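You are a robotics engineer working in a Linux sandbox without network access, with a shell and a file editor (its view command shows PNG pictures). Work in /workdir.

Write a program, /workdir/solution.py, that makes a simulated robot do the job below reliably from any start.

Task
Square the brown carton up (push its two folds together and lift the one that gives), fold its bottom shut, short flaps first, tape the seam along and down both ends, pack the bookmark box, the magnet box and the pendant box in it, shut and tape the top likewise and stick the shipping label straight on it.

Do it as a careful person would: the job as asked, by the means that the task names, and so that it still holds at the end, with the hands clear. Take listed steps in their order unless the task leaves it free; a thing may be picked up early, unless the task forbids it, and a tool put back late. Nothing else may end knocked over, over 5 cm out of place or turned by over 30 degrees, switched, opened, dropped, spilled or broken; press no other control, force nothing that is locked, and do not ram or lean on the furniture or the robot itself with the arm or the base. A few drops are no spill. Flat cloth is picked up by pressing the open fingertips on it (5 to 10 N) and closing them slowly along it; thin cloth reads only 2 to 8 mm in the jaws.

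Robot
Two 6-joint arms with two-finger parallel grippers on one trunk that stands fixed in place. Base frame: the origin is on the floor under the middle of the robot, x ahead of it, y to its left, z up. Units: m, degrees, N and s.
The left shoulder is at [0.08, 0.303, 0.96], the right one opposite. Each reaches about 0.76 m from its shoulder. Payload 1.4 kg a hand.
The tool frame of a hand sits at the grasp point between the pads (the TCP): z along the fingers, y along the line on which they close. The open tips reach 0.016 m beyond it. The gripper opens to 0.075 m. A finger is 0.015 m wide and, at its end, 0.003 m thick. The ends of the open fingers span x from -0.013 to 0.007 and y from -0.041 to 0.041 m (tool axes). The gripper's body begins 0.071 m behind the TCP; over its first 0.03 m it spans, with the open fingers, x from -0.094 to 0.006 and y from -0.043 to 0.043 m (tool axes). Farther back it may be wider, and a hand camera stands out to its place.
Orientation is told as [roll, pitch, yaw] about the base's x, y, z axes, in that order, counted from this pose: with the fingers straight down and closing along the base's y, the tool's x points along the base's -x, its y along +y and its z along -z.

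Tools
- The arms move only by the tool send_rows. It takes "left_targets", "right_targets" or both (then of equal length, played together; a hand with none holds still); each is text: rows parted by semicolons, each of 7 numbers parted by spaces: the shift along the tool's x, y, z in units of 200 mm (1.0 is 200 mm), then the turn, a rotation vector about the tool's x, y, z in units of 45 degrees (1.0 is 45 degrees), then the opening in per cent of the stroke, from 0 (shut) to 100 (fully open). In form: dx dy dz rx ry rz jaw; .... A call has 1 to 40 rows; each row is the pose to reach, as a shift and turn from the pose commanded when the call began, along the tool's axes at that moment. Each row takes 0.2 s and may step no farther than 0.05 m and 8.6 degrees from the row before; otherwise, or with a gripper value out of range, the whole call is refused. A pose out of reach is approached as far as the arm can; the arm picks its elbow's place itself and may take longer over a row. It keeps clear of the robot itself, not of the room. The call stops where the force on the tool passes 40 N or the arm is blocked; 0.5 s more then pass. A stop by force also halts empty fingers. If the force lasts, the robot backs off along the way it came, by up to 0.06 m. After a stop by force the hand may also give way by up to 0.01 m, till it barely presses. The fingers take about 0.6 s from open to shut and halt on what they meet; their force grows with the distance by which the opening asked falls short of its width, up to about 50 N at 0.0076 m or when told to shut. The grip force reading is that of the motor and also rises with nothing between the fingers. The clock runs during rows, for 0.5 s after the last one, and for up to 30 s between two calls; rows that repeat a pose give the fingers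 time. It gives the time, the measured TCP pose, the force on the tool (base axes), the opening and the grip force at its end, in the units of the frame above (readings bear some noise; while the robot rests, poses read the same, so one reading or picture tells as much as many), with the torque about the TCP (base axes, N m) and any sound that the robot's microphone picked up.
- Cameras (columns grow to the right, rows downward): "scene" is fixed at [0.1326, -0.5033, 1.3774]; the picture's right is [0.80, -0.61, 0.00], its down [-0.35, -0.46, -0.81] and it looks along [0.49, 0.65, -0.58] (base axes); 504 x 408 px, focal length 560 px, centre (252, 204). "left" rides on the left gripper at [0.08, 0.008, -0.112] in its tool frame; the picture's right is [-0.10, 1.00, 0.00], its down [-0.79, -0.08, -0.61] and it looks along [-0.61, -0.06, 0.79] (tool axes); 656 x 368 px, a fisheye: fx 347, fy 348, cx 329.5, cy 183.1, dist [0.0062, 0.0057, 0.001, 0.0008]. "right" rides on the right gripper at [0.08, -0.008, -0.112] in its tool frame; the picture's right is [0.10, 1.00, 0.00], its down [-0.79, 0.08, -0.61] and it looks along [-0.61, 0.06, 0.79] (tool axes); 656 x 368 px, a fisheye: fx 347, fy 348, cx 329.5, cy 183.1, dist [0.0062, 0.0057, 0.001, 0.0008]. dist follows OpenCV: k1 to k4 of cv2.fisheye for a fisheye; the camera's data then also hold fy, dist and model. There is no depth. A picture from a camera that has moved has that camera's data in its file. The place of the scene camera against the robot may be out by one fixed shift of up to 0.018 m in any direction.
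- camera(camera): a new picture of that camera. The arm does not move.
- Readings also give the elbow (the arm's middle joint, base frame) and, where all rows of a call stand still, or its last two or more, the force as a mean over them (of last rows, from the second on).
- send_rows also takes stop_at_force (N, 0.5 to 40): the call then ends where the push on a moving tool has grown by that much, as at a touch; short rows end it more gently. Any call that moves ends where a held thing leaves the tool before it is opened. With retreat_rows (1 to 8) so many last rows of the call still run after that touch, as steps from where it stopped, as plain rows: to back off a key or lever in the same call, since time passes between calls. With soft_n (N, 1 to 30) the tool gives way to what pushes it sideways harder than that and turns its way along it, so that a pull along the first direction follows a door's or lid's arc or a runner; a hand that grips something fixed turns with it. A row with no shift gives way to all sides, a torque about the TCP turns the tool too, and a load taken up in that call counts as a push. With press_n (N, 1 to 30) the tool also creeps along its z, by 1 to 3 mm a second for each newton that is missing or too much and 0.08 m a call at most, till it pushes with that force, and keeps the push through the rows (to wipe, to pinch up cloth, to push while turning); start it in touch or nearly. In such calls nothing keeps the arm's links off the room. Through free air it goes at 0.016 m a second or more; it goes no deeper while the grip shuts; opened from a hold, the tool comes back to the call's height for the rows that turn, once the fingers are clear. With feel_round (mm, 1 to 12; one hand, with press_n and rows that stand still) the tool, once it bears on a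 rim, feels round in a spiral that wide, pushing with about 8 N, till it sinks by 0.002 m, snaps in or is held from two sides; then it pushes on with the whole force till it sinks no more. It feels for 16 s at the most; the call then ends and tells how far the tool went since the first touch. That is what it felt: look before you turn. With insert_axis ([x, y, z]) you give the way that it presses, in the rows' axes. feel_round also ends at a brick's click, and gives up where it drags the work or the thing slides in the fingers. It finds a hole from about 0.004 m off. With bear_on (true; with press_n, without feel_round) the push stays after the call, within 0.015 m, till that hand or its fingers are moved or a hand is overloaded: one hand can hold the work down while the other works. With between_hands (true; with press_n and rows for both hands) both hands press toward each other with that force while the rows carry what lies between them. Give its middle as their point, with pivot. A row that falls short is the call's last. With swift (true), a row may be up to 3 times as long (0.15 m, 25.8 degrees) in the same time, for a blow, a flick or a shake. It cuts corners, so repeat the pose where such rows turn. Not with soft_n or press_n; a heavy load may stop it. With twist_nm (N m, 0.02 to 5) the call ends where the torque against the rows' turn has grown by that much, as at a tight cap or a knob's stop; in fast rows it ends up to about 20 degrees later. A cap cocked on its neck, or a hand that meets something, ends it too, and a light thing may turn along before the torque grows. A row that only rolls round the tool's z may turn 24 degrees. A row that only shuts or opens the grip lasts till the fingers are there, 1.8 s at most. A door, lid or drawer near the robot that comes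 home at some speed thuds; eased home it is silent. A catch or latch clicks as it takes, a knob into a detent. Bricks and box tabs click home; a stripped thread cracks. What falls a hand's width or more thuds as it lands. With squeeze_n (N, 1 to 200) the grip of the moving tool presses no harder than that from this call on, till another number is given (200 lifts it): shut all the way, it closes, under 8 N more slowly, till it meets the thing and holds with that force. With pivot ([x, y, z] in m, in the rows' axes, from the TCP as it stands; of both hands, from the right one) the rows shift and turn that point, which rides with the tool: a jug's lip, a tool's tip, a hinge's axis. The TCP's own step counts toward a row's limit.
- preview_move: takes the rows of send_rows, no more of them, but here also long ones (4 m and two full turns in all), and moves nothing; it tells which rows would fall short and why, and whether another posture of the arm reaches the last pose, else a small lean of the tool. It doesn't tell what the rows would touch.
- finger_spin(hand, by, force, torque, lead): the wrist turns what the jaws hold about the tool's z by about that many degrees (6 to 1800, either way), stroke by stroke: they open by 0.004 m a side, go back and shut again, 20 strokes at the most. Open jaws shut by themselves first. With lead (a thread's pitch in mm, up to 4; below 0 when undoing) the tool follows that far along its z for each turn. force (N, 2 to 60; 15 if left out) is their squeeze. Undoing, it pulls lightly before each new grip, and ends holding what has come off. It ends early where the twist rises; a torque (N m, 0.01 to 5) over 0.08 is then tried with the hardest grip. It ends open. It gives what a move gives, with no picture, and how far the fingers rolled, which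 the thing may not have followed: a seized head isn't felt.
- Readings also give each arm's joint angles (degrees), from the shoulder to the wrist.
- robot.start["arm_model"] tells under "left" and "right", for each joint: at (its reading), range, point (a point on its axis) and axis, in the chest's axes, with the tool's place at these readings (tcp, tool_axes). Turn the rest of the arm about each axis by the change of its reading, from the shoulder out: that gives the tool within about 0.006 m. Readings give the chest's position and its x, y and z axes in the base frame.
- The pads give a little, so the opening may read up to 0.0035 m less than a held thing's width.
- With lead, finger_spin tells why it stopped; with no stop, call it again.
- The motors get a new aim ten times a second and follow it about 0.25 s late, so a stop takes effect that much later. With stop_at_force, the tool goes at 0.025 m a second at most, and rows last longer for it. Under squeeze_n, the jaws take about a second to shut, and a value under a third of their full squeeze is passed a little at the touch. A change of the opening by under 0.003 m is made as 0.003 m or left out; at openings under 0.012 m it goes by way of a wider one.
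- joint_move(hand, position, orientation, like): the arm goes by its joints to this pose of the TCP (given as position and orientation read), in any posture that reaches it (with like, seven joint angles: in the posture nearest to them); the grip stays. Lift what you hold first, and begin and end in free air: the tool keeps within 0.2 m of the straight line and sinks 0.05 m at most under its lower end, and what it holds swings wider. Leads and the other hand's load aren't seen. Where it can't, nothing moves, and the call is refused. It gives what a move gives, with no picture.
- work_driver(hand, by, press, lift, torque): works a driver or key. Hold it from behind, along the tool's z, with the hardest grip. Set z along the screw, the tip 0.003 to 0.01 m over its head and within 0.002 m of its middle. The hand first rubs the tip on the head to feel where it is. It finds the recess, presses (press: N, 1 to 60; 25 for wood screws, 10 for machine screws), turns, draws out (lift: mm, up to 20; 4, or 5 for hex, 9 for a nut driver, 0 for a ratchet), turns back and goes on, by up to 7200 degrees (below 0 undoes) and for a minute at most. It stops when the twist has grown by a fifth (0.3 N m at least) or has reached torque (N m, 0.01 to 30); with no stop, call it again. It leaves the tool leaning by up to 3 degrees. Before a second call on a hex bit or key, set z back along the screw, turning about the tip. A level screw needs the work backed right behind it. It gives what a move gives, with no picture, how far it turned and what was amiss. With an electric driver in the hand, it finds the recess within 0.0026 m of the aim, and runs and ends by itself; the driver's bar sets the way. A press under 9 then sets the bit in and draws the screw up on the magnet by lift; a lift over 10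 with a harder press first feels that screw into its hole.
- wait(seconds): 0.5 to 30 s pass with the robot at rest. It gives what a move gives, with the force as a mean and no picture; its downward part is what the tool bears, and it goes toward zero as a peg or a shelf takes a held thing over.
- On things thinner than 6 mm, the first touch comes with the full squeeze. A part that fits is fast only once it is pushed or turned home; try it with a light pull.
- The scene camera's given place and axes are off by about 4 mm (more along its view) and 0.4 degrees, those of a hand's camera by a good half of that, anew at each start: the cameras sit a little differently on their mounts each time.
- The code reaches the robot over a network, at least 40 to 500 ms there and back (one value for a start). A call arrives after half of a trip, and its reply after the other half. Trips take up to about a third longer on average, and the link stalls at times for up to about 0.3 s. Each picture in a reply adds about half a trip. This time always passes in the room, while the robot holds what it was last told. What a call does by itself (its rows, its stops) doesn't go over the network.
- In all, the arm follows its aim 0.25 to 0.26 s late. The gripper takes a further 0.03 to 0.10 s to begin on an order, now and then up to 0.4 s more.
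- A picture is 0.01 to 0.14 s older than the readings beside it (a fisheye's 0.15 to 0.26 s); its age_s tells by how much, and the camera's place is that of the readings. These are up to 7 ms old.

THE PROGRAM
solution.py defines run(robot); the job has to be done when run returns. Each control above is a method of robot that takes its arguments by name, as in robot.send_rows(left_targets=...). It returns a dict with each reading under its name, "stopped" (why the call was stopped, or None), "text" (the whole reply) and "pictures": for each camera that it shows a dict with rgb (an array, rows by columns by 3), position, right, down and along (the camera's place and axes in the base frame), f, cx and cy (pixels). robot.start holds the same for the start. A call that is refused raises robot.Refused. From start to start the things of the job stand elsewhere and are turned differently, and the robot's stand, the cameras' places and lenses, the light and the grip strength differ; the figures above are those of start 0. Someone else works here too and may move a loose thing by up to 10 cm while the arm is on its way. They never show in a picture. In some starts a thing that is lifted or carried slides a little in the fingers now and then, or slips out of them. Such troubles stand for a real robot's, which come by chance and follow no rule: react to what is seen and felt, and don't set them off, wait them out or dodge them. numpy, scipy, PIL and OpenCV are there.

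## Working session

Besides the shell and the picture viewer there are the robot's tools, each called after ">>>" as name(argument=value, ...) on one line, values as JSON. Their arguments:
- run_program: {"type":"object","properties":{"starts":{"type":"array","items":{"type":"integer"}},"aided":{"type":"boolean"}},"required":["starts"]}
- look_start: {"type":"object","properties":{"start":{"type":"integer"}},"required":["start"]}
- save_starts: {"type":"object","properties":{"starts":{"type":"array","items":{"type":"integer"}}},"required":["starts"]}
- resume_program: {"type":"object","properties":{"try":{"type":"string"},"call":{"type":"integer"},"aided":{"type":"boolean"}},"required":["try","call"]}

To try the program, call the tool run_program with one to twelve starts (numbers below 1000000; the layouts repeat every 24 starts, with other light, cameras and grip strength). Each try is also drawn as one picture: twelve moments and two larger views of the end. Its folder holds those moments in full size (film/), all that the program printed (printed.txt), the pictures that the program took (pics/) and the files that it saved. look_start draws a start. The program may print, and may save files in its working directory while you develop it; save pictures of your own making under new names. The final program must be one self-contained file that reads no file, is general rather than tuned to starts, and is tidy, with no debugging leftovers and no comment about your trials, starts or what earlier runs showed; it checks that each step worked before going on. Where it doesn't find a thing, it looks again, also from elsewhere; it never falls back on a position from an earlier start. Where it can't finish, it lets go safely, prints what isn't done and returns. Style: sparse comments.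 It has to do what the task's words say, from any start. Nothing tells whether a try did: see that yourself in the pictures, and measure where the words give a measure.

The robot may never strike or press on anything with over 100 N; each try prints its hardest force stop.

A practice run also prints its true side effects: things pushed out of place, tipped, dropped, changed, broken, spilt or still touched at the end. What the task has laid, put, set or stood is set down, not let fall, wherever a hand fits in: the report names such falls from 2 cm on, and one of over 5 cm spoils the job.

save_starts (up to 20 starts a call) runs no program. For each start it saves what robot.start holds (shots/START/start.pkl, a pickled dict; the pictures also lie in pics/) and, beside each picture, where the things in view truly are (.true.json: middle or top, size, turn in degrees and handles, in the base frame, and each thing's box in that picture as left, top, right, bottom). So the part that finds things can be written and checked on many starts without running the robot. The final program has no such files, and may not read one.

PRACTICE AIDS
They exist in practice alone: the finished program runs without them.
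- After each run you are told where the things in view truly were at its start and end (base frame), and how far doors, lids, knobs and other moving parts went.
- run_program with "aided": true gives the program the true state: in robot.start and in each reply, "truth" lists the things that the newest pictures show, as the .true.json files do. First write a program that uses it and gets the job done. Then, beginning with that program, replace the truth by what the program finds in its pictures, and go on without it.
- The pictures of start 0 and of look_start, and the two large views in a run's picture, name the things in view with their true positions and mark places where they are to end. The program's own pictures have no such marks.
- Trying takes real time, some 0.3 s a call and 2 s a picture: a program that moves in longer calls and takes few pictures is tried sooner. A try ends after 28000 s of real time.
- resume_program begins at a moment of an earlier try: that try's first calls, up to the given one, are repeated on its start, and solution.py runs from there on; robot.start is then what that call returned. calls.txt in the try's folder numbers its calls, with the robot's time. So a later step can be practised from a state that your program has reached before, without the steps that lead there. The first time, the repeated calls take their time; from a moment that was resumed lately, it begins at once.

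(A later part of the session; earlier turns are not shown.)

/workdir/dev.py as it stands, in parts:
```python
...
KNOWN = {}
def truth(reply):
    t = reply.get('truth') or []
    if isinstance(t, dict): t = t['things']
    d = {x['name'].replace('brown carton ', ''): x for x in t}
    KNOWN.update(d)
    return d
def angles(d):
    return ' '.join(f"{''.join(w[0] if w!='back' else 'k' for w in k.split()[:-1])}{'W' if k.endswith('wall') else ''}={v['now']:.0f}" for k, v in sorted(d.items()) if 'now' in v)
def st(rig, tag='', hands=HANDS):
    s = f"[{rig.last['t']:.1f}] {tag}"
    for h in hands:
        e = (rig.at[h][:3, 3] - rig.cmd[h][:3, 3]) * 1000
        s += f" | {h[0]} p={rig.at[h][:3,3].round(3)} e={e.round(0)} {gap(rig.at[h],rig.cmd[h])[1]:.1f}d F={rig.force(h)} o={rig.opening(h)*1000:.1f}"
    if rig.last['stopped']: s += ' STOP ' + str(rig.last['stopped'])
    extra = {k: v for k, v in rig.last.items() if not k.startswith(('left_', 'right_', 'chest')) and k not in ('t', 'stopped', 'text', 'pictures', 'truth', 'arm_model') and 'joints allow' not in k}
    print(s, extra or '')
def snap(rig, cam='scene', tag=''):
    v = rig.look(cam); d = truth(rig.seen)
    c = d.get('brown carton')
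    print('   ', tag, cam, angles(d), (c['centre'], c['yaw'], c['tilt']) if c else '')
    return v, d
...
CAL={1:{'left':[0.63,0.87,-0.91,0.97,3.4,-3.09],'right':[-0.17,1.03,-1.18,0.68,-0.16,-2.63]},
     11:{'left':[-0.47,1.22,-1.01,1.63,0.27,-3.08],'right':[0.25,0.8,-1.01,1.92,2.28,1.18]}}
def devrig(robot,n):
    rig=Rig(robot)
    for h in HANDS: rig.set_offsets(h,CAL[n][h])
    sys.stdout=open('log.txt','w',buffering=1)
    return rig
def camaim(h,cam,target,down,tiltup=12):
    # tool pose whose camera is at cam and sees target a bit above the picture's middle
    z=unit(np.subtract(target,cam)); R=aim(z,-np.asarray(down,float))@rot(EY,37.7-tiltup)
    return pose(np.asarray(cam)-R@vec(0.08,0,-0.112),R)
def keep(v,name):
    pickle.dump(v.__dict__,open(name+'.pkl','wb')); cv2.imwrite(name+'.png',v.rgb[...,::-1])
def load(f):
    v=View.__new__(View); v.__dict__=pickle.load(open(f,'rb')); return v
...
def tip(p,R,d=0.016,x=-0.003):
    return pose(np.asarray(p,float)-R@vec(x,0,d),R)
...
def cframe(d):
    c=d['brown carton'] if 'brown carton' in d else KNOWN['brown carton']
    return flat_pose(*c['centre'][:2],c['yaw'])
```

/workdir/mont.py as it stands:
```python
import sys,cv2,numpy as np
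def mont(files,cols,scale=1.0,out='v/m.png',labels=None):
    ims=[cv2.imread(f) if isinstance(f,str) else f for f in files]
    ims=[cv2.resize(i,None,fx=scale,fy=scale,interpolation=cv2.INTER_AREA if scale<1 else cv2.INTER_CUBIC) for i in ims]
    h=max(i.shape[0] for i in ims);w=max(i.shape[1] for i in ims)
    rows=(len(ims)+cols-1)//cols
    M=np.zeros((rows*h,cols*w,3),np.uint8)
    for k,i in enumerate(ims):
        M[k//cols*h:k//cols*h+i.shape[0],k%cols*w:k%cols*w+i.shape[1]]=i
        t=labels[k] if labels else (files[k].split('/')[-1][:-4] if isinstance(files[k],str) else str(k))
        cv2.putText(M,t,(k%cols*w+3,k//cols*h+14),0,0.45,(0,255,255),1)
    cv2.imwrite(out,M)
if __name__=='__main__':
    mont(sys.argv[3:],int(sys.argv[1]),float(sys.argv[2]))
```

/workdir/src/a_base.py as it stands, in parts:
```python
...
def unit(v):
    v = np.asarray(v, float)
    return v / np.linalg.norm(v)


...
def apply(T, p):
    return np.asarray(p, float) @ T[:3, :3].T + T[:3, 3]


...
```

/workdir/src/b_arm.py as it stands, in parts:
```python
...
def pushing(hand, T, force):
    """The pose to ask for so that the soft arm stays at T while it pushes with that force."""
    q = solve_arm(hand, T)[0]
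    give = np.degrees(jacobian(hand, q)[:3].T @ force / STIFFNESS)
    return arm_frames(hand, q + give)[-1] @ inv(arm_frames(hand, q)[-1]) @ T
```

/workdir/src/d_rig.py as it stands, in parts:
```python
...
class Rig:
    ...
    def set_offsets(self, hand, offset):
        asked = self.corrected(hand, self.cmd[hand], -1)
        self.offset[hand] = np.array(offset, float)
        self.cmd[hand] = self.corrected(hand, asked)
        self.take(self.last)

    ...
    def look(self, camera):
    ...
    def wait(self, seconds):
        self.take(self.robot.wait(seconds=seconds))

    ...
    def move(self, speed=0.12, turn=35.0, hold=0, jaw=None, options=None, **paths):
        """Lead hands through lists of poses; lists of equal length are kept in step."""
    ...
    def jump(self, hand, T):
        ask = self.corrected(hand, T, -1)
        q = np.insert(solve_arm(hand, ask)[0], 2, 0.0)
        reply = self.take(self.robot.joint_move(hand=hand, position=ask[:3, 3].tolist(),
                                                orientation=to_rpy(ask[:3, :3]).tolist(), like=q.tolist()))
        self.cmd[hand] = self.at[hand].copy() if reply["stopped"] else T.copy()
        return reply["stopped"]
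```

>>> run_program(starts=[1], aided=true)

```text
start 1: the program ran to its end; ended at 64 s after 65 calls; force stops 2, the hardest at 42 N; side effects: none; picture: runs/007_start1/film.png
truly, at the start (base frame, m): brown carton middle [0.359, -0.075, 0.742], turned -83.0 degrees; bookmark box middle [0.398, 0.344, 0.751], turned 74.0 degrees; brown carton inside top [0.315, -0.081, 0.818], turned -83.0 degrees; magnet box middle [0.403, 0.149, 0.755], turned -177.0 degrees; pendant box middle [0.579, -0.071, 0.757], turned 59.0 degrees; shipping label middle [0.54, 0.128, 0.815], turned -110.0 degrees; brown carton left bottom flap middle [0.27, -0.051, 0.748], turned to 0.0 degrees (shut 90.0, open 0.0); brown carton left wall middle [0.354, -0.04, 0.748], turned to 2.0 degrees (shut 90.0, open 0.0); brown carton front bottom flap middle [0.271, -0.087, 0.742], turned to 0.0 degrees (shut 90.0, open 0.0); brown carton back wall middle [0.378, -0.224, 0.751], turned to 178.0 degrees (shut 90.0, open 0.0); brown carton back bottom flap middle [0.29, -0.235, 0.751], turned to 0.0 degrees (shut 90.0, open 0.0); brown carton left top flap middle [0.439, -0.03, 0.748], turned to 0.0 degrees (shut 90.0, open 0.0); brown carton front top flap middle [0.447, -0.064, 0.742], turned to 0.0 degrees (shut 90.0, open 0.0); brown carton right bottom flap middle [0.298, -0.27, 0.744], turned to -0.0 degrees (shut 90.0, open 0.0); brown carton right wall middle [0.383, -0.259, 0.744], turned to 2.0 degrees (shut 90.0, open 0.0); brown carton back top flap middle [0.466, -0.212, 0.751], turned to 0.0 degrees (shut 90.0, open 0.0)
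truly, at the end (base frame, m): brown carton middle [0.299, -0.066, 0.742], turned -67.0 degrees; bookmark box middle [0.398, 0.344, 0.751], turned 74.0 degrees; brown carton inside top [0.258, -0.084, 0.818], turned -67.0 degrees; magnet box middle [0.403, 0.149, 0.755], turned -177.0 degrees; pendant box middle [0.579, -0.071, 0.757], turned 59.0 degrees; shipping label middle [0.54, 0.128, 0.815], turned -110.0 degrees; brown carton left wall middle [0.285, -0.034, 0.748], turned to 2.0 degrees (shut 90.0, open 0.0); brown carton right wall middle [0.372, -0.236, 0.744], turned to 2.0 degrees (shut 90.0, open 0.0); brown carton left top flap middle [0.363, 0.0, 0.749], turned to -0.4 degrees (shut 90.0, open 0.0); brown carton left bottom flap middle [0.207, -0.067, 0.748], turned to 0.1 degrees (shut 90.0, open 0.0); brown carton right bottom flap middle [0.294, -0.27, 0.744], turned to 0.2 degrees (shut 90.0, open 0.0); brown carton back wall middle [0.358, -0.204, 0.751], turned to 178.0 degrees (shut 90.0, open 0.0); red tape gun middle [0.442, -0.443, 0.769], turned -9.0 degrees; brown carton front top flap middle [0.38, -0.031, 0.742], turned to 0.4 degrees (shut 90.0, open 0.0); brown carton back bottom flap middle [0.276, -0.239, 0.751], turned to 0.1 degrees (shut 90.0, open 0.0); brown carton front bottom flap middle [0.217, -0.101, 0.742], turned to 0.2 degrees (shut 90.0, open 0.0)
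truly, parts that move: brown carton left bottom flap turns from 90 (shut) to 0 (open) degrees: 0 at the start, 0 to 0.2 on the way, 0.1 at the end; brown carton left wall turns from 90 (shut) to 0 (open) degrees: 2 at the start, 2 to 3 on the way, 2 at the end; brown carton front bottom flap turns from 90 (shut) to 0 (open) degrees: 0 at the start, 0 to 0.4 on the way, 0.2 at the end; brown carton back wall turns from 90 (shut) to 0 (open) degrees: 178 at the start, 177 to 178 on the way, 178 at the end; brown carton back bottom flap turns from 90 (shut) to 0 (open) degrees: 0 at the start, 0 to 0.1 on the way, 0.1 at the end; brown carton left top flap turns from 90 (shut) to 0 (open) degrees: 0 at the start, -0.5 to 0.1 on the way, -0.4 at the end; brown carton front top flap turns from 90 (shut) to 0 (open) degrees: 0 at the start, 0 to 0.4 on the way, 0.4 at the end; brown carton right bottom flap turns from 90 (shut) to 0 (open) degrees: -0 at the start, -0.1 to 0.4 on the way, 0.2 at the end
```

```bash
cd /workdir/runs/007_start1; cut -c1-200 log.txt | sed 's/kb=.*lW/lW/; s/rb=.*(\[/([/'; cd /workdir; python3 mont.py 3 1 runs/007_start1/[lr]_*24.png; python3 - <<'EOF'
import pickle,numpy as np
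S=np.array(pickle.load(open('/workdir/runs/007_start1/S.pkl','rb')))
for j in range(6):
    a=np.polyfit(S[:,0,j],S[:,1,j],1); print(j,a.round(2),np.ptp(S[:,1,j]).round(2),np.std(np.polyval(a,S[:,0,j])-S[:,1,j]).round(2))
EOF
```

```text
     left lW=2 ([0.359, -0.075, 0.742], -83.0, 0)
==== 15 15
[5.2] 0 | l p=[0.342 0.042 0.758] e=[0. 1. 1.] 0.4d F=[-2.2  0.4  0.2] o=0.0 | r p=[ 0.388 -0.342  0.757] e=[-1. -1. -0.] 0.5d F=[ 1.1 -1.3  0.4] o=0.0 
     left lW=2 ([0.359, -0.076, 0.742], -83.0, 0)
[7.8] 8 | l p=[0.334 0.038 0.764] e=[-12.  24.  -9.] 6.9d F=[-1.5  9.2 -0.2] o=0.0 | r p=[ 0.39  -0.337  0.754] e=[  8. -24.  -4.] 6.7d F=[  2.4 -10.    4.6] o=0.0 
     left lW=2 ([0.354, -0.076, 0.744], -81.0, 1)
[10.3] 16 | l p=[0.325 0.034 0.77 ] e=[-22.  47. -19.] 13.3d F=[-2.7 14.7 -2.2] o=0.0 | r p=[ 0.389 -0.334  0.754] e=[ 14. -47.  -7.] 13.9d F=[  2.  -20.3  12.1] o=0.0 
     left lW=2 ([0.348, -0.077, 0.748], -79.0, 2)
[12.7] 24 | l p=[0.315 0.031 0.78 ] e=[-32.  69. -29.] 20.0d F=[-1.9 18.2 -0.2] o=0.0 | r p=[ 0.386 -0.33   0.752] e=[ 18. -69. -13.] 20.7d F=[  2.9 -29.1  20.7] o=0.0 
     left lW=2 ([0.339, -0.078, 0.754], -77.0, 3)
     left lW=2 ([0.334, -0.069, 0.742], -77.0, 0)
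==== 30 0
[21.5] 0 | l p=[0.303 0.049 0.756] e=[-1.  1. -0.] 0.5d F=[-1.1  2.2  1.4] o=0.0 | r p=[ 0.391 -0.327  0.758] e=[ 1. -1. -0.] 0.4d F=[ 2.  -0.8 -0.8] o=0.0 {'stops so far': '1, the hardest at 42 N'}
     left lW=2 ([0.334, -0.069, 0.742], -77.0, 0)
[23.9] 8 | l p=[0.3   0.047 0.759] e=[-12.  20. -13.] 6.4d F=[-2.8 10.6  0.5] o=0.0 | r p=[ 0.392 -0.323  0.756] e=[  9. -24.   1.] 7.0d F=[ 3.1 -8.2  4.7] o=0.0 {'stops so far': '1, the hardest at 42
     left lW=2 ([0.332, -0.068, 0.743], -76.0, 1)
[26.2] 16 | l p=[0.294 0.046 0.764] e=[-26.  39. -27.] 12.8d F=[-4.5 15.6 -0.4] o=0.0 | r p=[ 0.394 -0.316  0.754] e=[ 22. -44.  -1.] 13.7d F=[  4.4 -18.3   6. ] o=0.0 {'stops so far': '1, the hardest
     left lW=2 ([0.328, -0.066, 0.744], -74.0, 1)
[28.4] 24 | l p=[0.289 0.043 0.769] e=[-36.  57. -41.] 18.8d F=[-7.7 21.  -1.4] o=0.0 | r p=[ 0.393 -0.313  0.753] e=[ 31. -66.  -2.] 20.7d F=[  8.2 -26.7   8.7] o=0.0 {'stops so far': '1, the hardest
     left lW=3 ([0.323, -0.067, 0.746], -73.0, 2)
     left lW=2 ([0.317, -0.067, 0.742], -72.0, 0)
==== 0 0
[37.5] 0 | l p=[0.278 0.042 0.758] e=[-1.  2.  0.] 0.4d F=[-0.9  2.7  1. ] o=0.0 | r p=[ 0.396 -0.32   0.757] e=[ 0. -2. -1.] 0.6d F=[ 1.9 -0.4 -0.1] o=0.0 {'stops so far': '2, the hardest at 42 N'}
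     left lW=2 ([0.317, -0.067, 0.742], -72.0, 0)
[40.1] 8 | l p=[0.273 0.041 0.767] e=[-18.  31.  -5.] 8.3d F=[-2.4  8.3 -1.1] o=0.0 | r p=[ 0.398 -0.312  0.754] e=[ 13. -20.  -0.] 6.3d F=[ 0.1 -8.3  0.7] o=0.0 {'stops so far': '2, the hardest at 42
     left lW=2 ([0.314, -0.063, 0.746], -70.0, 2)
[42.5] 16 | l p=[0.269 0.037 0.78 ] e=[-33.  55.  -9.] 15.3d F=[-4.6 13.1 -0.6] o=0.0 | r p=[ 0.396 -0.308  0.753] e=[ 23. -42.   1.] 12.9d F=[  5.7 -16.1   6.4] o=0.0 {'stops so far': '2, the hardest
     left lW=2 ([0.31, -0.064, 0.755], -69.0, 4)
[44.9] 24 | l p=[0.265 0.034 0.793] e=[-46.  80. -16.] 22.0d F=[-8.1 19.2  0.1] o=0.0 | r p=[ 0.395 -0.305  0.752] e=[ 34. -64.  -0.] 20.2d F=[  7.1 -24.6   9.7] o=0.0 {'stops so far': '2, the hardest
     left lW=2 ([0.307, -0.065, 0.764], -69.0, 6)
     left lW=2 ([0.302, -0.064, 0.742], -68.0, 0)
==== 0 30
[54.3] 0 | l p=[0.256 0.04  0.758] e=[-1.  0. -0.] 0.3d F=[-0.7  1.1  1.9] o=0.0 | r p=[ 0.4   -0.319  0.755] e=[-1. -2. -1.] 0.5d F=[ 2.6 -1.8 -1.1] o=0.0 {'stops so far': '3, the hardest at 42 N'}
     left kW=178 fb=0 ft=0 lb=-0 lt=-0 lW=2 ([0.302, -0.066, 0.742], -68.0, 0)
[56.9] 8 | l p=[0.256 0.036 0.769] e=[-15.  26.  -4.] 7.3d F=[-2.8  6.6 -1.5] o=0.0 | r p=[ 0.399 -0.314  0.754] e=[  9. -22.  -4.] 6.8d F=[  6.8 -11.7  11.6] o=0.0 {'stops so far': '3, the hardest at
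     left kW=178 fb=0 ft=0 lb=-0 lt=-0 lW=2 ([0.302, -0.067, 0.748], -67.0, 2)
[59.5] 16 | l p=[0.256 0.033 0.78 ] e=[-30.  51. -10.] 13.6d F=[-4.4 10.5 -1.4] o=0.0 | r p=[ 0.396 -0.311  0.752] e=[ 17. -43.  -8.] 12.6d F=[ 10.9 -22.3  22.2] o=0.0 {'stops so far': '3, the hardest
     left kW=178 fb=0 ft=0 lb=-0 lt=-0 lW=2 ([0.301, -0.067, 0.756], -67.0, 3)
0 [3.0375e+02 1.2000e-01] 9.81 0.75
1 [294.52   0.45] 13.78 1.03
2 [350.3  -0.4] 15.27 1.66
3 [13.41 -0.03] 6.28 0.36
4 [1.383e+01 1.000e-02] 4.94 0.13
5 [10.44  0.02] 1.07 0.05
```

View /workdir/v/m.png

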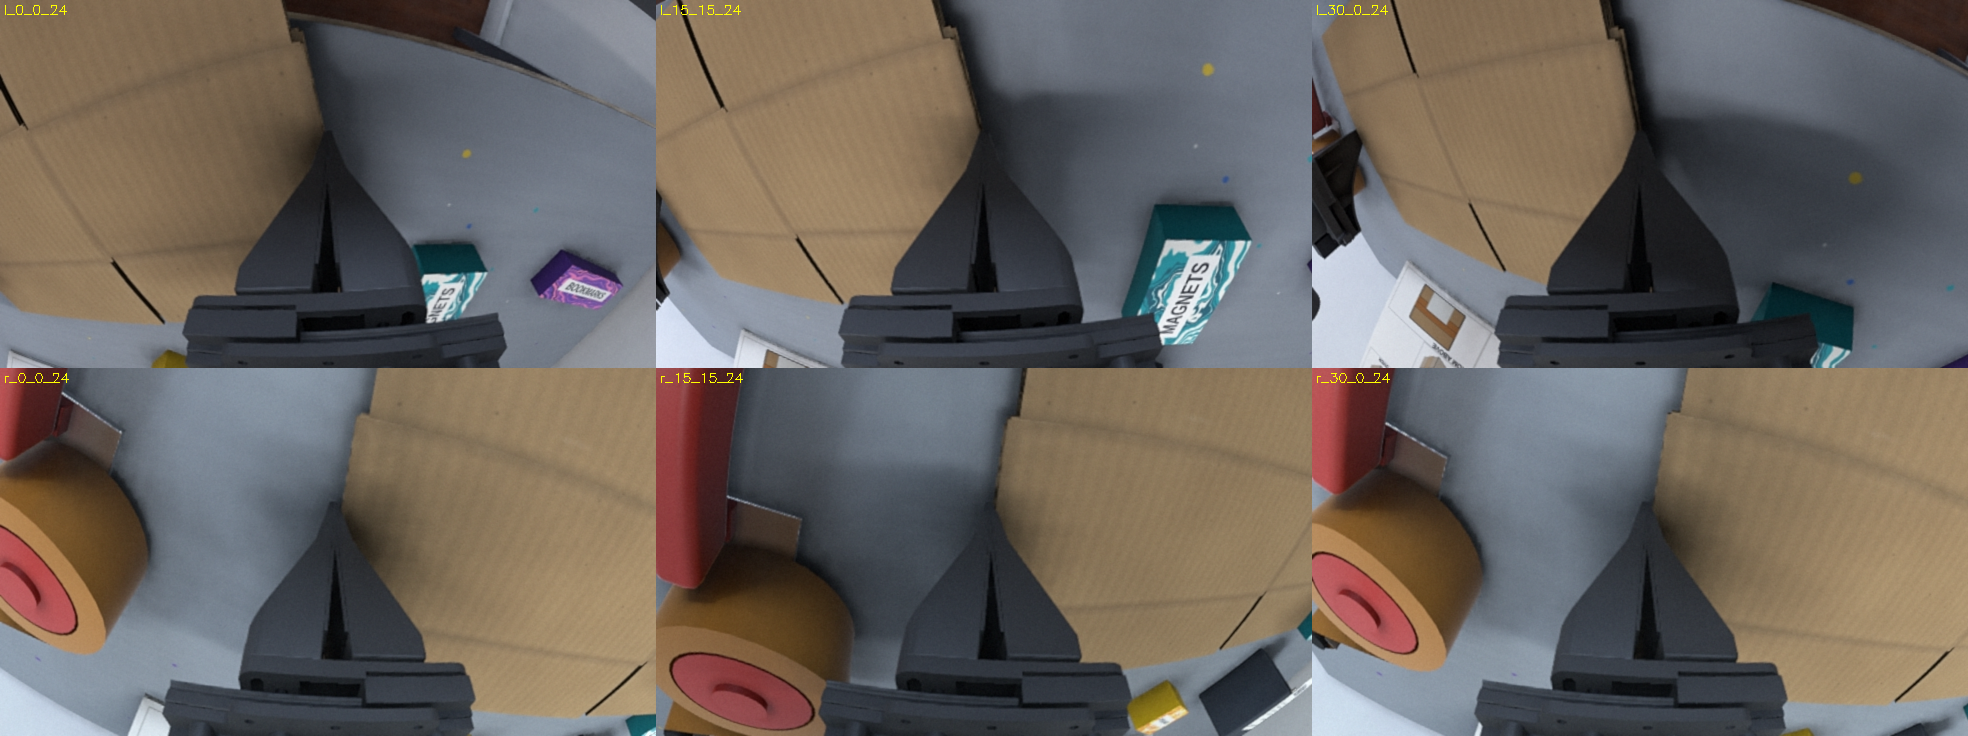

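```bash
cd /workdir && sed -i 's/^STIFFNESS = .*/STIFFNESS = vec(300, 300, 300, 13.6, 13.6, 12)/' src/b_arm.py
cat > solution.py <<'EOF'
import sys; sys.path.insert(0,'/workdir')
from dev import *
def run(robot):
    rig=devrig(robot,1); truth(robot.start)
    for tl,tr,zl,zr in ((42,38,0.002,0.007),(42,38,0.002,0.010),(42,38,0.002,0.004),(42,0,0.002,0.004)):
        C=cframe(snap(rig,'left')[1]); u,v=C[:3,0],C[:3,1]
        RL=aim(-EZ*cos(tl)+u*sin(tl),-v); RR=aim(-EZ*cos(tr)-u*sin(tr),-v)
        L=lambda a,z:tip(apply(C,(a,0,z)),RL)
        Rr=lambda a,z:tip(apply(C,(a,0,z)),RR)
        print('====',tl,tr,zl,zr)
        rig.jump('right',Rr(0.27,0.07)); rig.jump('left',L(-0.122,0.07))
        rig.move(left=L(-0.12,zl),right=Rr(0.27,zr),jaw=0)
        done=False
        for F in (1,10,20,27,33):
            if rig.move(left=pushing('left',L(-0.113,zl),u*F-EZ*F*0.1),right=pushing('right',Rr(0.263,zr),-u*F),speed=0.03,hold=2): break
            st(rig,str(F)); w,d=snap(rig,'left')
            if F in (1,): keep(w,f'l_{tr}_{zr}_{F}'); keep(rig.look('right'),f'r_{tr}_{zr}_{F}')
            if KNOWN['left wall']['now']>8: done=True;break
        if done: snap(rig); break
        rig.move(left=L(-0.122,0.004),right=Rr(0.272,0.006))
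        rig.move(left=L(-0.125,0.07),right=Rr(0.272,0.07))
EOF
```

```text
(no output)
```

>>> run_program(starts=[1], aided=true)

```text
start 1: the program ran to its end; ended at 65 s after 68 calls; force stops 0; side effects: none; picture: runs/008_start1/film.png
truly, at the start (base frame, m): brown carton middle [0.359, -0.075, 0.742], turned -83.0 degrees; bookmark box middle [0.398, 0.344, 0.751], turned 74.0 degrees; brown carton inside top [0.315, -0.081, 0.818], turned -83.0 degrees; magnet box middle [0.403, 0.149, 0.755], turned -177.0 degrees; pendant box middle [0.579, -0.071, 0.757], turned 59.0 degrees; shipping label middle [0.54, 0.128, 0.815], turned -110.0 degrees; brown carton left bottom flap middle [0.27, -0.051, 0.748], turned to 0.0 degrees (shut 90.0, open 0.0); brown carton left wall middle [0.354, -0.04, 0.748], turned to 2.0 degrees (shut 90.0, open 0.0); brown carton front bottom flap middle [0.271, -0.087, 0.742], turned to 0.0 degrees (shut 90.0, open 0.0); brown carton back wall middle [0.378, -0.224, 0.751], turned to 178.0 degrees (shut 90.0, open 0.0); brown carton back bottom flap middle [0.29, -0.235, 0.751], turned to 0.0 degrees (shut 90.0, open 0.0); brown carton left top flap middle [0.439, -0.03, 0.748], turned to 0.0 degrees (shut 90.0, open 0.0); brown carton front top flap middle [0.447, -0.064, 0.742], turned to 0.0 degrees (shut 90.0, open 0.0); brown carton right bottom flap middle [0.298, -0.27, 0.744], turned to -0.0 degrees (shut 90.0, open 0.0); brown carton right wall middle [0.383, -0.259, 0.744], turned to 2.0 degrees (shut 90.0, open 0.0); brown carton back top flap middle [0.466, -0.212, 0.751], turned to 0.0 degrees (shut 90.0, open 0.0)
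truly, at the end (base frame, m): brown carton middle [0.368, -0.101, 0.742], turned -85.0 degrees; brown carton inside top [0.323, -0.105, 0.818], turned -85.0 degrees; magnet box middle [0.403, 0.149, 0.755], turned -177.0 degrees; pendant box middle [0.579, -0.071, 0.757], turned 59.0 degrees; shipping label middle [0.54, 0.128, 0.815], turned -110.0 degrees; brown carton left wall middle [0.365, -0.066, 0.748], turned to 2.0 degrees (shut 90.0, open 0.0); brown carton right wall middle [0.384, -0.286, 0.744], turned to 2.0 degrees (shut 90.0, open 0.0); red tape gun middle [0.445, -0.46, 0.769], turned -12.0 degrees; brown carton left bottom flap middle [0.28, -0.073, 0.748], turned to 0.0 degrees (shut 90.0, open 0.0); brown carton back wall middle [0.381, -0.25, 0.751], turned to 178.0 degrees (shut 90.0, open 0.0); brown carton right bottom flap middle [0.299, -0.293, 0.744], turned to -0.0 degrees (shut 90.0, open 0.0); brown carton right top flap middle [0.468, -0.278, 0.744], turned to -0.0 degrees (shut 90.0, open 0.0); brown carton left top flap middle [0.449, -0.059, 0.748], turned to 0.0 degrees (shut 90.0, open 0.0); brown carton back bottom flap middle [0.292, -0.258, 0.751], turned to 0.0 degrees (shut 90.0, open 0.0); brown carton front bottom flap middle [0.279, -0.109, 0.742], turned to 0.0 degrees (shut 90.0, open 0.0); brown carton back top flap middle [0.469, -0.243, 0.751], turned to 0.0 degrees (shut 90.0, open 0.0)
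truly, parts that move: brown carton left bottom flap turns from 90 (shut) to 0 (open) degrees: 0 at the start, 0 to 0 on the way, 0 at the end; brown carton left wall turns from 90 (shut) to 0 (open) degrees: 2 at the start, 2 to 2 on the way, 2 at the end; brown carton front bottom flap turns from 90 (shut) to 0 (open) degrees: 0 at the start, 0 to 0 on the way, 0 at the end; brown carton back wall turns from 90 (shut) to 0 (open) degrees: 178 at the start, 178 to 178 on the way, 178 at the end; brown carton back bottom flap turns from 90 (shut) to 0 (open) degrees: 0 at the start, 0 to 0 on the way, 0 at the end; brown carton left top flap turns from 90 (shut) to 0 (open) degrees: 0 at the start, 0 to 0 on the way, 0 at the end; brown carton front top flap turns from 90 (shut) to 0 (open) degrees: 0 at the start, 0 to 0 on the way, -0 at the end; brown carton right bottom flap turns from 90 (shut) to 0 (open) degrees: -0 at the start, -0 to -0 on the way, -0 at the end
```

```bash
cd /workdir/runs/008_start1; cut -c1-200 log.txt | sed 's/kb=.*lW/lW/; s/rb=.*(\[/([/' | paste - - | sed 's/e=\[[^]]*\]//g; s/o=0.0//g' | cut -c1-220; cd /workdir; python3 mont.py 3 1 runs/008_start1/l_38_0.007_1.png runs/008_start1/r_38_0.007_1.png  runs/008_start1/r_38_0.01_1.png
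```

```text
     left lW=2 ([0.359, -0.075, 0.742], -83.0, 0)	==== 42 38 0.002 0.007
[5.4] 1 | l p=[0.34  0.048 0.754]  0.3d F=[-1.4  2.   0.5]  | r p=[ 0.391 -0.345  0.762]  0.9d F=[ 2.2 -1.8  4.4]  	     left lW=2 ([0.359, -0.075, 0.742], -83.0, 0)
[8.0] 10 | l p=[0.348 0.035 0.764]  0.9d F=[-0.7 -0.3  0.5]  | r p=[ 0.384 -0.328  0.773]  1.4d F=[-0.2  0.7  1.6]  	     left lW=2 ([0.363, -0.087, 0.742], -84.0, 0)
[10.2] 20 | l p=[0.353 0.022 0.777]  0.4d F=[ 1.3 -0.1 -1. ]  | r p=[ 0.377 -0.307  0.789]  0.3d F=[ 1.1 -0.7 -1. ]  	     left lW=2 ([0.363, -0.087, 0.742], -84.0, 0)
[12.0] 27 | l p=[0.357 0.014 0.786]  0.6d F=[ 0.   0.3 -0.8]  | r p=[ 0.374 -0.293  0.801]  0.4d F=[ 1.3 -0.5 -0.2]  	     left lW=2 ([0.363, -0.087, 0.742], -84.0, 0)
[13.8] 33 | l p=[0.36  0.006 0.795]  0.4d F=[ 1.6 -0.6 -0.1]  | r p=[ 0.373 -0.284  0.811]  0.8d F=[ 0.8 -0.3 -0.1]  	     left lW=2 ([0.363, -0.087, 0.742], -84.0, 0)
     left lW=2 ([0.363, -0.087, 0.742], -84.0, 0)	==== 42 38 0.002 0.01
[21.2] 1 | l p=[0.347 0.035 0.756]  0.3d F=[-0.7  0.8  1.5]  | r p=[ 0.39  -0.354  0.766]  1.1d F=[-1.4  0.3  1.7]  	     left lW=2 ([0.363, -0.089, 0.742], -84.0, 0)
[23.6] 10 | l p=[0.354 0.023 0.764]  0.4d F=[ 1.1 -0.5 -1.2]  | r p=[ 0.382 -0.34   0.776]  0.6d F=[-0.2 -0.4 -0.3]  	     left lW=2 ([0.364, -0.091, 0.742], -84.0, 0)
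[25.9] 20 | l p=[0.361 0.01  0.778]  0.4d F=[ 0.6 -0.8 -2. ]  | r p=[ 0.377 -0.317  0.792]  0.5d F=[ 1.   0.1 -0.9]  	     left lW=2 ([0.364, -0.091, 0.742], -84.0, 0)
[27.7] 27 | l p=[0.363 0.002 0.787]  0.5d F=[-0.9  1.  -0.5]  | r p=[ 0.373 -0.304  0.804]  0.3d F=[ 0.7 -0.6 -0.5]  	     left lW=2 ([0.364, -0.091, 0.742], -84.0, 0)
[29.5] 33 | l p=[ 0.365 -0.007  0.795]  0.4d F=[-0.9  0.8  1.2]  | r p=[ 0.372 -0.294  0.814]  0.8d F=[-0.3 -0.4 -0.2]  	     left lW=2 ([0.364, -0.091, 0.742], -84.0, 0)
     left lW=2 ([0.364, -0.091, 0.742], -84.0, 0)	==== 42 38 0.002 0.004
[36.8] 1 | l p=[0.348 0.032 0.755]  0.5d F=[-1.   1.2  1.9]  | r p=[ 0.392 -0.363  0.761]  1.6d F=[ 0.8 -4.5 12.9]  	     left kt=0 kW=178 fb=0 lb=0 lt=0 lW=2 ([0.364, -0.093, 0.742], -84.0, 0)
[39.2] 10 | l p=[0.354 0.02  0.763]  1.1d F=[-1.1  0.9 -1.1]  | r p=[ 0.386 -0.344  0.77 ]  1.6d F=[-0.2 -1.1  3.3]  	     left lW=2 ([0.367, -0.104, 0.742], -85.0, 0)
[41.5] 20 | l p=[0.36  0.005 0.778]  0.4d F=[ 0.8 -0.5 -0.1]  | r p=[ 0.378 -0.321  0.786]  0.4d F=[-0.6  0.3 -0.3]  	     left lW=2 ([0.367, -0.104, 0.742], -85.0, 0)
[43.6] 27 | l p=[ 0.365 -0.004  0.787]  0.6d F=[ 0.4 -1.  -0.4]  | r p=[ 0.376 -0.309  0.799]  0.6d F=[-1.9  0.   0.6]  	     left lW=2 ([0.367, -0.104, 0.742], -85.0, 0)
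[45.4] 33 | l p=[ 0.366 -0.011  0.796]  0.8d F=[-0.9 -0.6 -0.9]  | r p=[ 0.375 -0.298  0.81 ]  0.8d F=[0.3 0.  0.4]  	     left lW=2 ([0.367, -0.104, 0.742], -85.0, 0)
     left lW=2 ([0.367, -0.104, 0.742], -85.0, 0)	==== 42 0 0.002 0.004
[53.0] 1 | l p=[0.353 0.02  0.753]  0.9d F=[0.8 0.1 0.9]  | r p=[ 0.388 -0.367  0.76 ]  0.9d F=[-0.2 -1.5  0. ]  	     left lW=2 ([0.368, -0.104, 0.742], -85.0, 0)
[55.4] 10 | l p=[0.353 0.018 0.754]  4.8d F=[-0.4  8.8 -0.1]  | r p=[ 0.387 -0.365  0.76 ]  7.3d F=[-0.4 -8.8 -0.3]  	     left lW=2 ([0.368, -0.104, 0.742], -85.0, 0)
[57.6] 20 | l p=[0.354 0.016 0.755]  9.1d F=[ 0.9 15.   0.4]  | r p=[ 0.385 -0.363  0.76 ]  14.5d F=[  0.6 -15.5   0.1]  	     left lW=2 ([0.368, -0.104, 0.742], -85.0, 0)
[59.6] 27 | l p=[0.354 0.016 0.756]  12.3d F=[-1.8 21.2  2.3]  | r p=[ 0.385 -0.361  0.76 ]  19.5d F=[  2.6 -22.4   1.6]  	     left lW=2 ([0.369, -0.104, 0.742], -85.0, 0)
[61.4] 33 | l p=[0.354 0.015 0.757]  14.9d F=[-1.6 27.8  1.1]  | r p=[ 0.384 -0.359  0.759]  23.9d F=[  4.1 -28.4   3.9]  	     left lW=2 ([0.369, -0.104, 0.742], -85.0, 0)
```

View /workdir/v/m.png

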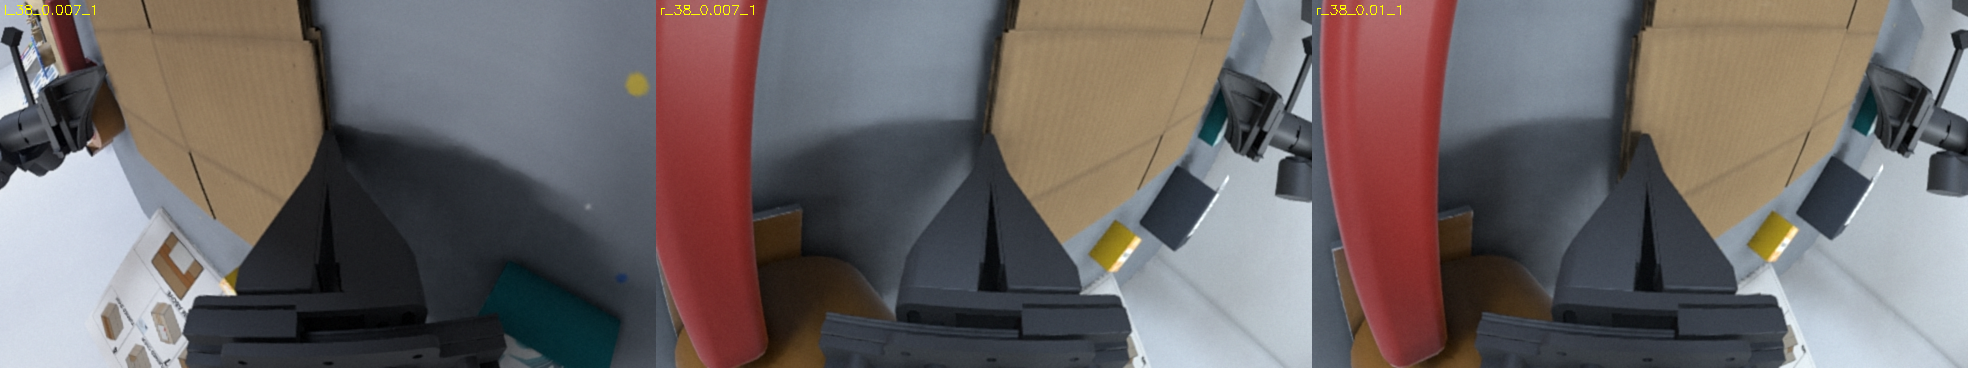

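```bash
cd /workdir && cat > solution.py <<'EOF'
import sys; sys.path.insert(0,'/workdir')
from dev import *
def run(robot):
    rig=devrig(robot,1); truth(robot.start)
    for tl,tr,la,lb in ((30,0,0.02,0.0),(30,0,0.0,0.02),(24,8,0.02,0.01),(34,-10,0.02,0.0)):
        C=cframe(snap(rig,'left')[1]); u,v=C[:3,0],C[:3,1]
        RL=aim(-EZ*cos(tl)+u*sin(tl),-v); RR=aim(-EZ*cos(tr)-u*sin(tr),-v)
        L=lambda a,z:tip(apply(C,(a,0,z)),RL)
        Rr=lambda a,z:tip(apply(C,(a,0,z)),RR)
        print('====',tl,tr,la,lb)
        rig.jump('right',Rr(0.274,0.07)); rig.jump('left',L(-0.122,0.07))
        rig.move(left=L(-0.12,0.0),right=Rr(0.274,0.002),jaw=0)
        done=False
        for F,k in ((2,0),(12,0),(14,1),(25,1),(33,1),(39,1),(44,1)):
            w=unit(u*0.37+EZ*(lb-la)*k)
            if rig.move(left=pushing('left',L(-0.111,-0.001+k*la),w*F),right=pushing('right',Rr(0.263,0.002+k*lb),-w*F),speed=0.04,hold=2): st(rig,'stop');break
            st(rig,str(F)); w,d=snap(rig,'left')
            if F in (25,): keep(w,f'l_{tr}_{la}_{F}'); keep(rig.look('right'),f'r_{tr}_{la}_{F}')
            if KNOWN['left wall']['now']>8: done=True;break
        if done: snap(rig); break
        rig.move(left=L(-0.122,0.004),right=Rr(0.274,0.006))
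        rig.move(left=L(-0.125,0.07),right=Rr(0.274,0.07))
EOF
cat > lg.sh <<'EOF'
#!/bin/bash
# compact view of the newest (or named) run's log
d=${1:-$(ls -dt /workdir/runs/*/ | head -1)}
sed "s/{'stops so far[^}]*}//; s/ e=\[[^]]*\]//g; s/  */ /g" $d/log.txt | awk '/^ /{printf "%s",$0;next}{printf "\n%s",$0}' | cut -c1-${2:-260}; echo; tail -5 $d/printed.txt
EOF
chmod +x lg.sh
```

```text
(no output)
```

>>> run_program(starts=[1], aided=true)

```text
start 1: the program ran to its end; ended at 30 s after 34 calls; force stops 0; side effects: order is still touched; order back is still touched; order left is still touched; picture: runs/009_start1/film.png
truly, at the start (base frame, m): brown carton middle [0.359, -0.075, 0.742], turned -83.0 degrees; bookmark box middle [0.398, 0.344, 0.751], turned 74.0 degrees; brown carton inside top [0.315, -0.081, 0.818], turned -83.0 degrees; magnet box middle [0.403, 0.149, 0.755], turned -177.0 degrees; pendant box middle [0.579, -0.071, 0.757], turned 59.0 degrees; shipping label middle [0.54, 0.128, 0.815], turned -110.0 degrees; brown carton left bottom flap middle [0.27, -0.051, 0.748], turned to 0.0 degrees (shut 90.0, open 0.0); brown carton left wall middle [0.354, -0.04, 0.748], turned to 2.0 degrees (shut 90.0, open 0.0); brown carton front bottom flap middle [0.271, -0.087, 0.742], turned to 0.0 degrees (shut 90.0, open 0.0); brown carton back wall middle [0.378, -0.224, 0.751], turned to 178.0 degrees (shut 90.0, open 0.0); brown carton back bottom flap middle [0.29, -0.235, 0.751], turned to 0.0 degrees (shut 90.0, open 0.0); brown carton left top flap middle [0.439, -0.03, 0.748], turned to 0.0 degrees (shut 90.0, open 0.0); brown carton front top flap middle [0.447, -0.064, 0.742], turned to 0.0 degrees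 (shut 90.0, open 0.0); brown carton right bottom flap middle [0.298, -0.27, 0.744], turned to -0.0 degrees (shut 90.0, open 0.0); brown carton right wall middle [0.383, -0.259, 0.744], turned to 2.0 degrees (shut 90.0, open 0.0); brown carton back top flap middle [0.466, -0.212, 0.751], turned to 0.0 degrees (shut 90.0, open 0.0)
truly, at the end (base frame, m): brown carton middle [0.36, -0.072, 0.742], turned -83.0 degrees; bookmark box middle [0.398, 0.344, 0.751], turned 74.0 degrees; brown carton inside top [0.316, -0.078, 0.818], turned -83.0 degrees; magnet box middle [0.403, 0.149, 0.755], turned -177.0 degrees; pendant box middle [0.579, -0.071, 0.757], turned 59.0 degrees; shipping label middle [0.54, 0.128, 0.815], turned -110.0 degrees; brown carton right wall middle [0.383, -0.255, 0.755], turned to 10.0 degrees (shut 90.0, open 0.0); brown carton left wall middle [0.356, -0.036, 0.759], turned to 10.0 degrees (shut 90.0, open 0.0); brown carton back wall middle [0.379, -0.219, 0.772], turned to 170.0 degrees (shut 90.0, open 0.0); brown carton right bottom flap middle [0.299, -0.265, 0.755], turned to -0.0 degrees (shut 90.0, open 0.0); brown carton left bottom flap middle [0.271, -0.047, 0.759], turned to 0.0 degrees (shut 90.0, open 0.0); brown carton left top flap middle [0.44, -0.025, 0.759], turned to 0.0 degrees (shut 90.0, open 0.0); brown carton right top flap middle [0.467, -0.244, 0.755], turned to -0.0 degrees (shut 90.0, open 0.0); red tape gun middle [0.442, -0.443, 0.769], turned -9.0 degrees; brown carton back bottom flap middle [0.29, -0.23, 0.772], turned to 0.0 degrees (shut 90.0, open 0.0); brown carton back top flap middle [0.467, -0.208, 0.772], turned to 0.0 degrees (shut 90.0, open 0.0)
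truly, parts that move: brown carton left bottom flap turns from 90 (shut) to 0 (open) degrees: 0 at the start, 0 to 0 on the way, 0 at the end; brown carton left wall turns from 90 (shut) to 0 (open) degrees: 2 at the start, 2 to 10 on the way, 10 at the end; brown carton front bottom flap turns from 90 (shut) to 0 (open) degrees: 0 at the start, 0 to 0 on the way, 0 at the end; brown carton back wall turns from 90 (shut) to 0 (open) degrees: 178 at the start, 170 to 178 on the way, 170 at the end; brown carton back bottom flap turns from 90 (shut) to 0 (open) degrees: 0 at the start, 0 to 0 on the way, 0 at the end; brown carton left top flap turns from 90 (shut) to 0 (open) degrees: 0 at the start, 0 to 0 on the way, 0 at the end; brown carton front top flap turns from 90 (shut) to 0 (open) degrees: 0 at the start, 0 to 0 on the way, -0 at the end; brown carton right bottom flap turns from 90 (shut) to 0 (open) degrees: -0 at the start, -0 to -0 on the way, -0 at the end
```

```bash
cd /workdir && ./lg.sh | sed 's/kb=[^(]*lW/lW/; s/rb=[^(]*(\[/([/'
```

```text
 left lW=2 ([0.359, -0.075, 0.742], -83.0, 0)
==== 30 0 0.02 0.0
[5.5] 2 | l p=[0.342 0.044 0.755] 1.5d F=[-2. 4.4 4.3] o=0.0 | r p=[ 0.388 -0.338 0.758] 1.8d F=[ 1.1 -2.3 1.1] o=0.0  left lW=2 ([0.359, -0.076, 0.742], -83.0, 0)
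[7.7] 12 | l p=[0.342 0.042 0.756] 7.8d F=[-2. 12.1 3.5] o=0.0 | r p=[ 0.386 -0.336 0.758] 8.8d F=[ 1.6 -10.9 2.6] o=0.0  left lW=2 ([0.359, -0.077, 0.742], -83.0, 0)
[9.5] 14 | l p=[0.342 0.042 0.771] 9.1d F=[-1.2 13.1 -2.6] o=0.0 | r p=[ 0.387 -0.335 0.758] 10.2d F=[ 2.2 -13.2 0.3] o=0.0  left lW=2 ([0.359, -0.076, 0.751], -82.0, 2)
[11.5] 25 | l p=[0.344 0.04 0.774] 15.4d F=[-1.2 19.6 0.3] o=0.0 | r p=[ 0.386 -0.332 0.758] 17.7d F=[ 2.8 -21.6 -0.5] o=0.0  left lW=6 ([0.36, -0.076, 0.75], -83.0, 4)
[13.5] 33 | l p=[0.344 0.038 0.775] 20.0d F=[-2.5 28.5 0.8] o=0.0 | r p=[ 0.384 -0.331 0.758] 23.4d F=[ 3.7 -27.7 -0.3] o=0.0  left lW=6 ([0.36, -0.076, 0.75], -83.0, 4)
[15.0] stop | l p=[0.338 0.048 0.769] 0.0d F=[-0.5 -0.2 -1.9] o=0.0 | r p=[ 0.389 -0.34 0.758] 0.0d F=[ 1. -1.6 -0.1] o=0.0 STOP stopped in row 4 (right hand): the arm was blocked (hand on something outside); the commanded pose is now the measured one  left kb
==== 30 0 0.0 0.02
[21.8] 2 | l p=[0.343 0.05 0.755] 1.4d F=[-1.5 4.4 2.2] o=0.0 | r p=[ 0.387 -0.332 0.758] 1.8d F=[ 0.7 -2.2 1.7] o=0.0  left lW=2 ([0.359, -0.071, 0.742], -83.0, 0)
[23.8] 12 | l p=[0.343 0.048 0.756] 7.8d F=[-3.6 13.6 3.1] o=0.0 | r p=[ 0.387 -0.33 0.758] 8.8d F=[ 1.9 -11.8 -0.6] o=0.0  left lW=2 ([0.36, -0.071, 0.742], -83.0, 0)
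[25.8] 14 | l p=[0.343 0.047 0.756] 9.1d F=[-2.4 14.3 2.9] o=0.0 | r p=[ 0.387 -0.329 0.777] 10.4d F=[ 4.3 -13.1 0.2] o=0.0  left lW=2 ([0.359, -0.071, 0.747], -83.0, 3)
[27.8] 25 | l p=[0.343 0.044 0.758] 16.1d F=[-5.1 26.6 4.2] o=0.0 | r p=[ 0.387 -0.327 0.778] 18.2d F=[ 2.8 -22.5 2.3] o=0.0  left lW=2 ([0.36, -0.072, 0.748], -83.0, 3)
[29.8] 33 | l p=[0.344 0.043 0.759] 20.8d F=[-2. 27.9 1.7] o=0.0 | r p=[ 0.387 -0.324 0.778] 23.7d F=[ 2.3 -27.9 4.4] o=0.0  left lW=10 ([0.36, -0.072, 0.742], -83.0, 0) scene kb=0 kt=0 kW=170 lb=0 lt=0 lW=10 rb=-0 
```

```bash
cd /workdir
python3 - <<'EOF'
s=open('/workdir/dev.py').read()
a=s.index('def devrig'); b=s.index('def camaim')
s=s[:a]+'''class Counted:
    # counts calls and stores the rig's state before each, so that a try can be resumed
    def __init__(self,robot,n0=0):
        self._r=robot; self.n=n0; self.start=robot.start; self.Refused=robot.Refused; self.rig=None; self.f=open('states.pkl','wb')
    def save(self):
        if self.rig is not None:
            pickle.dump((self.n,{k:v for k,v in self.rig.__dict__.items() if k not in('robot','seen')},dict(KNOWN)),self.f); self.f.flush()
    def __getattr__(self,name):
        def call(**kw):
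            self.save(); self.n+=1
            return getattr(self._r,name)(**kw)
        return call
def devrig(robot,n=None,resume=None):
    import atexit
    r=Counted(robot,resume[1] if resume else 0)
    if resume:
        f=open(f'/workdir/runs/{resume[0]}/states.pkl','rb')
        while True:
            k,state,known=pickle.load(f)
            if k==resume[1]: break
        rig=Rig.__new__(Rig); rig.__dict__.update(state); rig.robot=r; KNOWN.update(known)
    else:
        rig=Rig(r); truth(robot.start)
        if n is not None:
            for h in HANDS: rig.set_offsets(h,CAL[n][h])
    r.rig=rig; atexit.register(r.save)
    sys.stdout=open('log.txt','w',buffering=1)
    return rig
'''+s[b:]
s=s.replace('''s = f"[{rig.last['t']:.1f}] {tag}"''','''s = f"[#{rig.robot.n} {rig.last['t']:.0f}s] {tag}"''')
s=s.replace("""print('   ', tag, cam, angles(d), (c['centre'], c['yaw'], c['tilt']) if c else '')""","""print('   ', tag, cam[0], angles({k:x for k,x in d.items() if 'wall' in k and k[0]!='b' or abs(x.get('now',0))>1.5 and 'flap' in k}), (c['centre'], c['yaw'], c['tilt']) if c else '')""")
open('/workdir/dev.py','w').write(s)
EOF
cat > solution.py <<'EOF'
import sys; sys.path.insert(0,'/workdir')
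from dev import *
def run(robot):
    rig=devrig(robot,1)
    C=cframe(KNOWN); u,v=C[:3,0],C[:3,1]
    RL=lambda t:aim(-EZ*cos(t)+u*sin(t),-v); RR=lambda t:aim(-EZ*cos(t)-u*sin(t),-v)
    L=lambda a,z,t=30:tip(apply(C,(a,0,z)),RL(t))
    Rr=lambda a,z,t=0:tip(apply(C,(a,0,z)),RR(t))
    rig.jump('right',Rr(0.274,0.07)); rig.jump('left',L(-0.122,0.07))
    rig.move(left=L(-0.12,0.0),right=Rr(0.274,0.002),jaw=0)
    def go(th,F,tl=30,tr=0):
        a,z=0.15*cos(th),0.15*(sin(th)-sin(2))
        w=unit(u*(0.22+a)+EZ*z)
        return pushing('left',L(-0.111,-0.001,tl),u*F*np.dot(w,u)),pushing('right',Rr(0.113+a,0.002+z,tr),-w*F)
    for seq in ([(2,2),(2,12)],[(10,14)],[(10,25)],[(10,32)],[(14,24),(20,16),(30,10)],[(40,7),(50,5),(60,4)],[(70,3),(80,3),(90,3)]):
        P=[go(*s) for s in seq]
        rig.move(left=[p[0] for p in P],right=[p[1] for p in P],speed=0.05,hold=2)
        st(rig,str(seq[-1])); snap(rig,'left')
    snap(rig); keep(rig.look('right'),'r90'); keep(rig.look('left'),'l90')
    P=[go(t,0) for t in (85,80,70,60)]
    rig.move(left=[p[0] for p in P],right=[p[1] for p in P],speed=0.05); st(rig); snap(rig,'left')
    rig.move(right=Rr(0.27,0.15),speed=0.05); st(rig); snap(rig,'left')
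    rig.wait(5); snap(rig)
EOF
```

```text
(no output)
```

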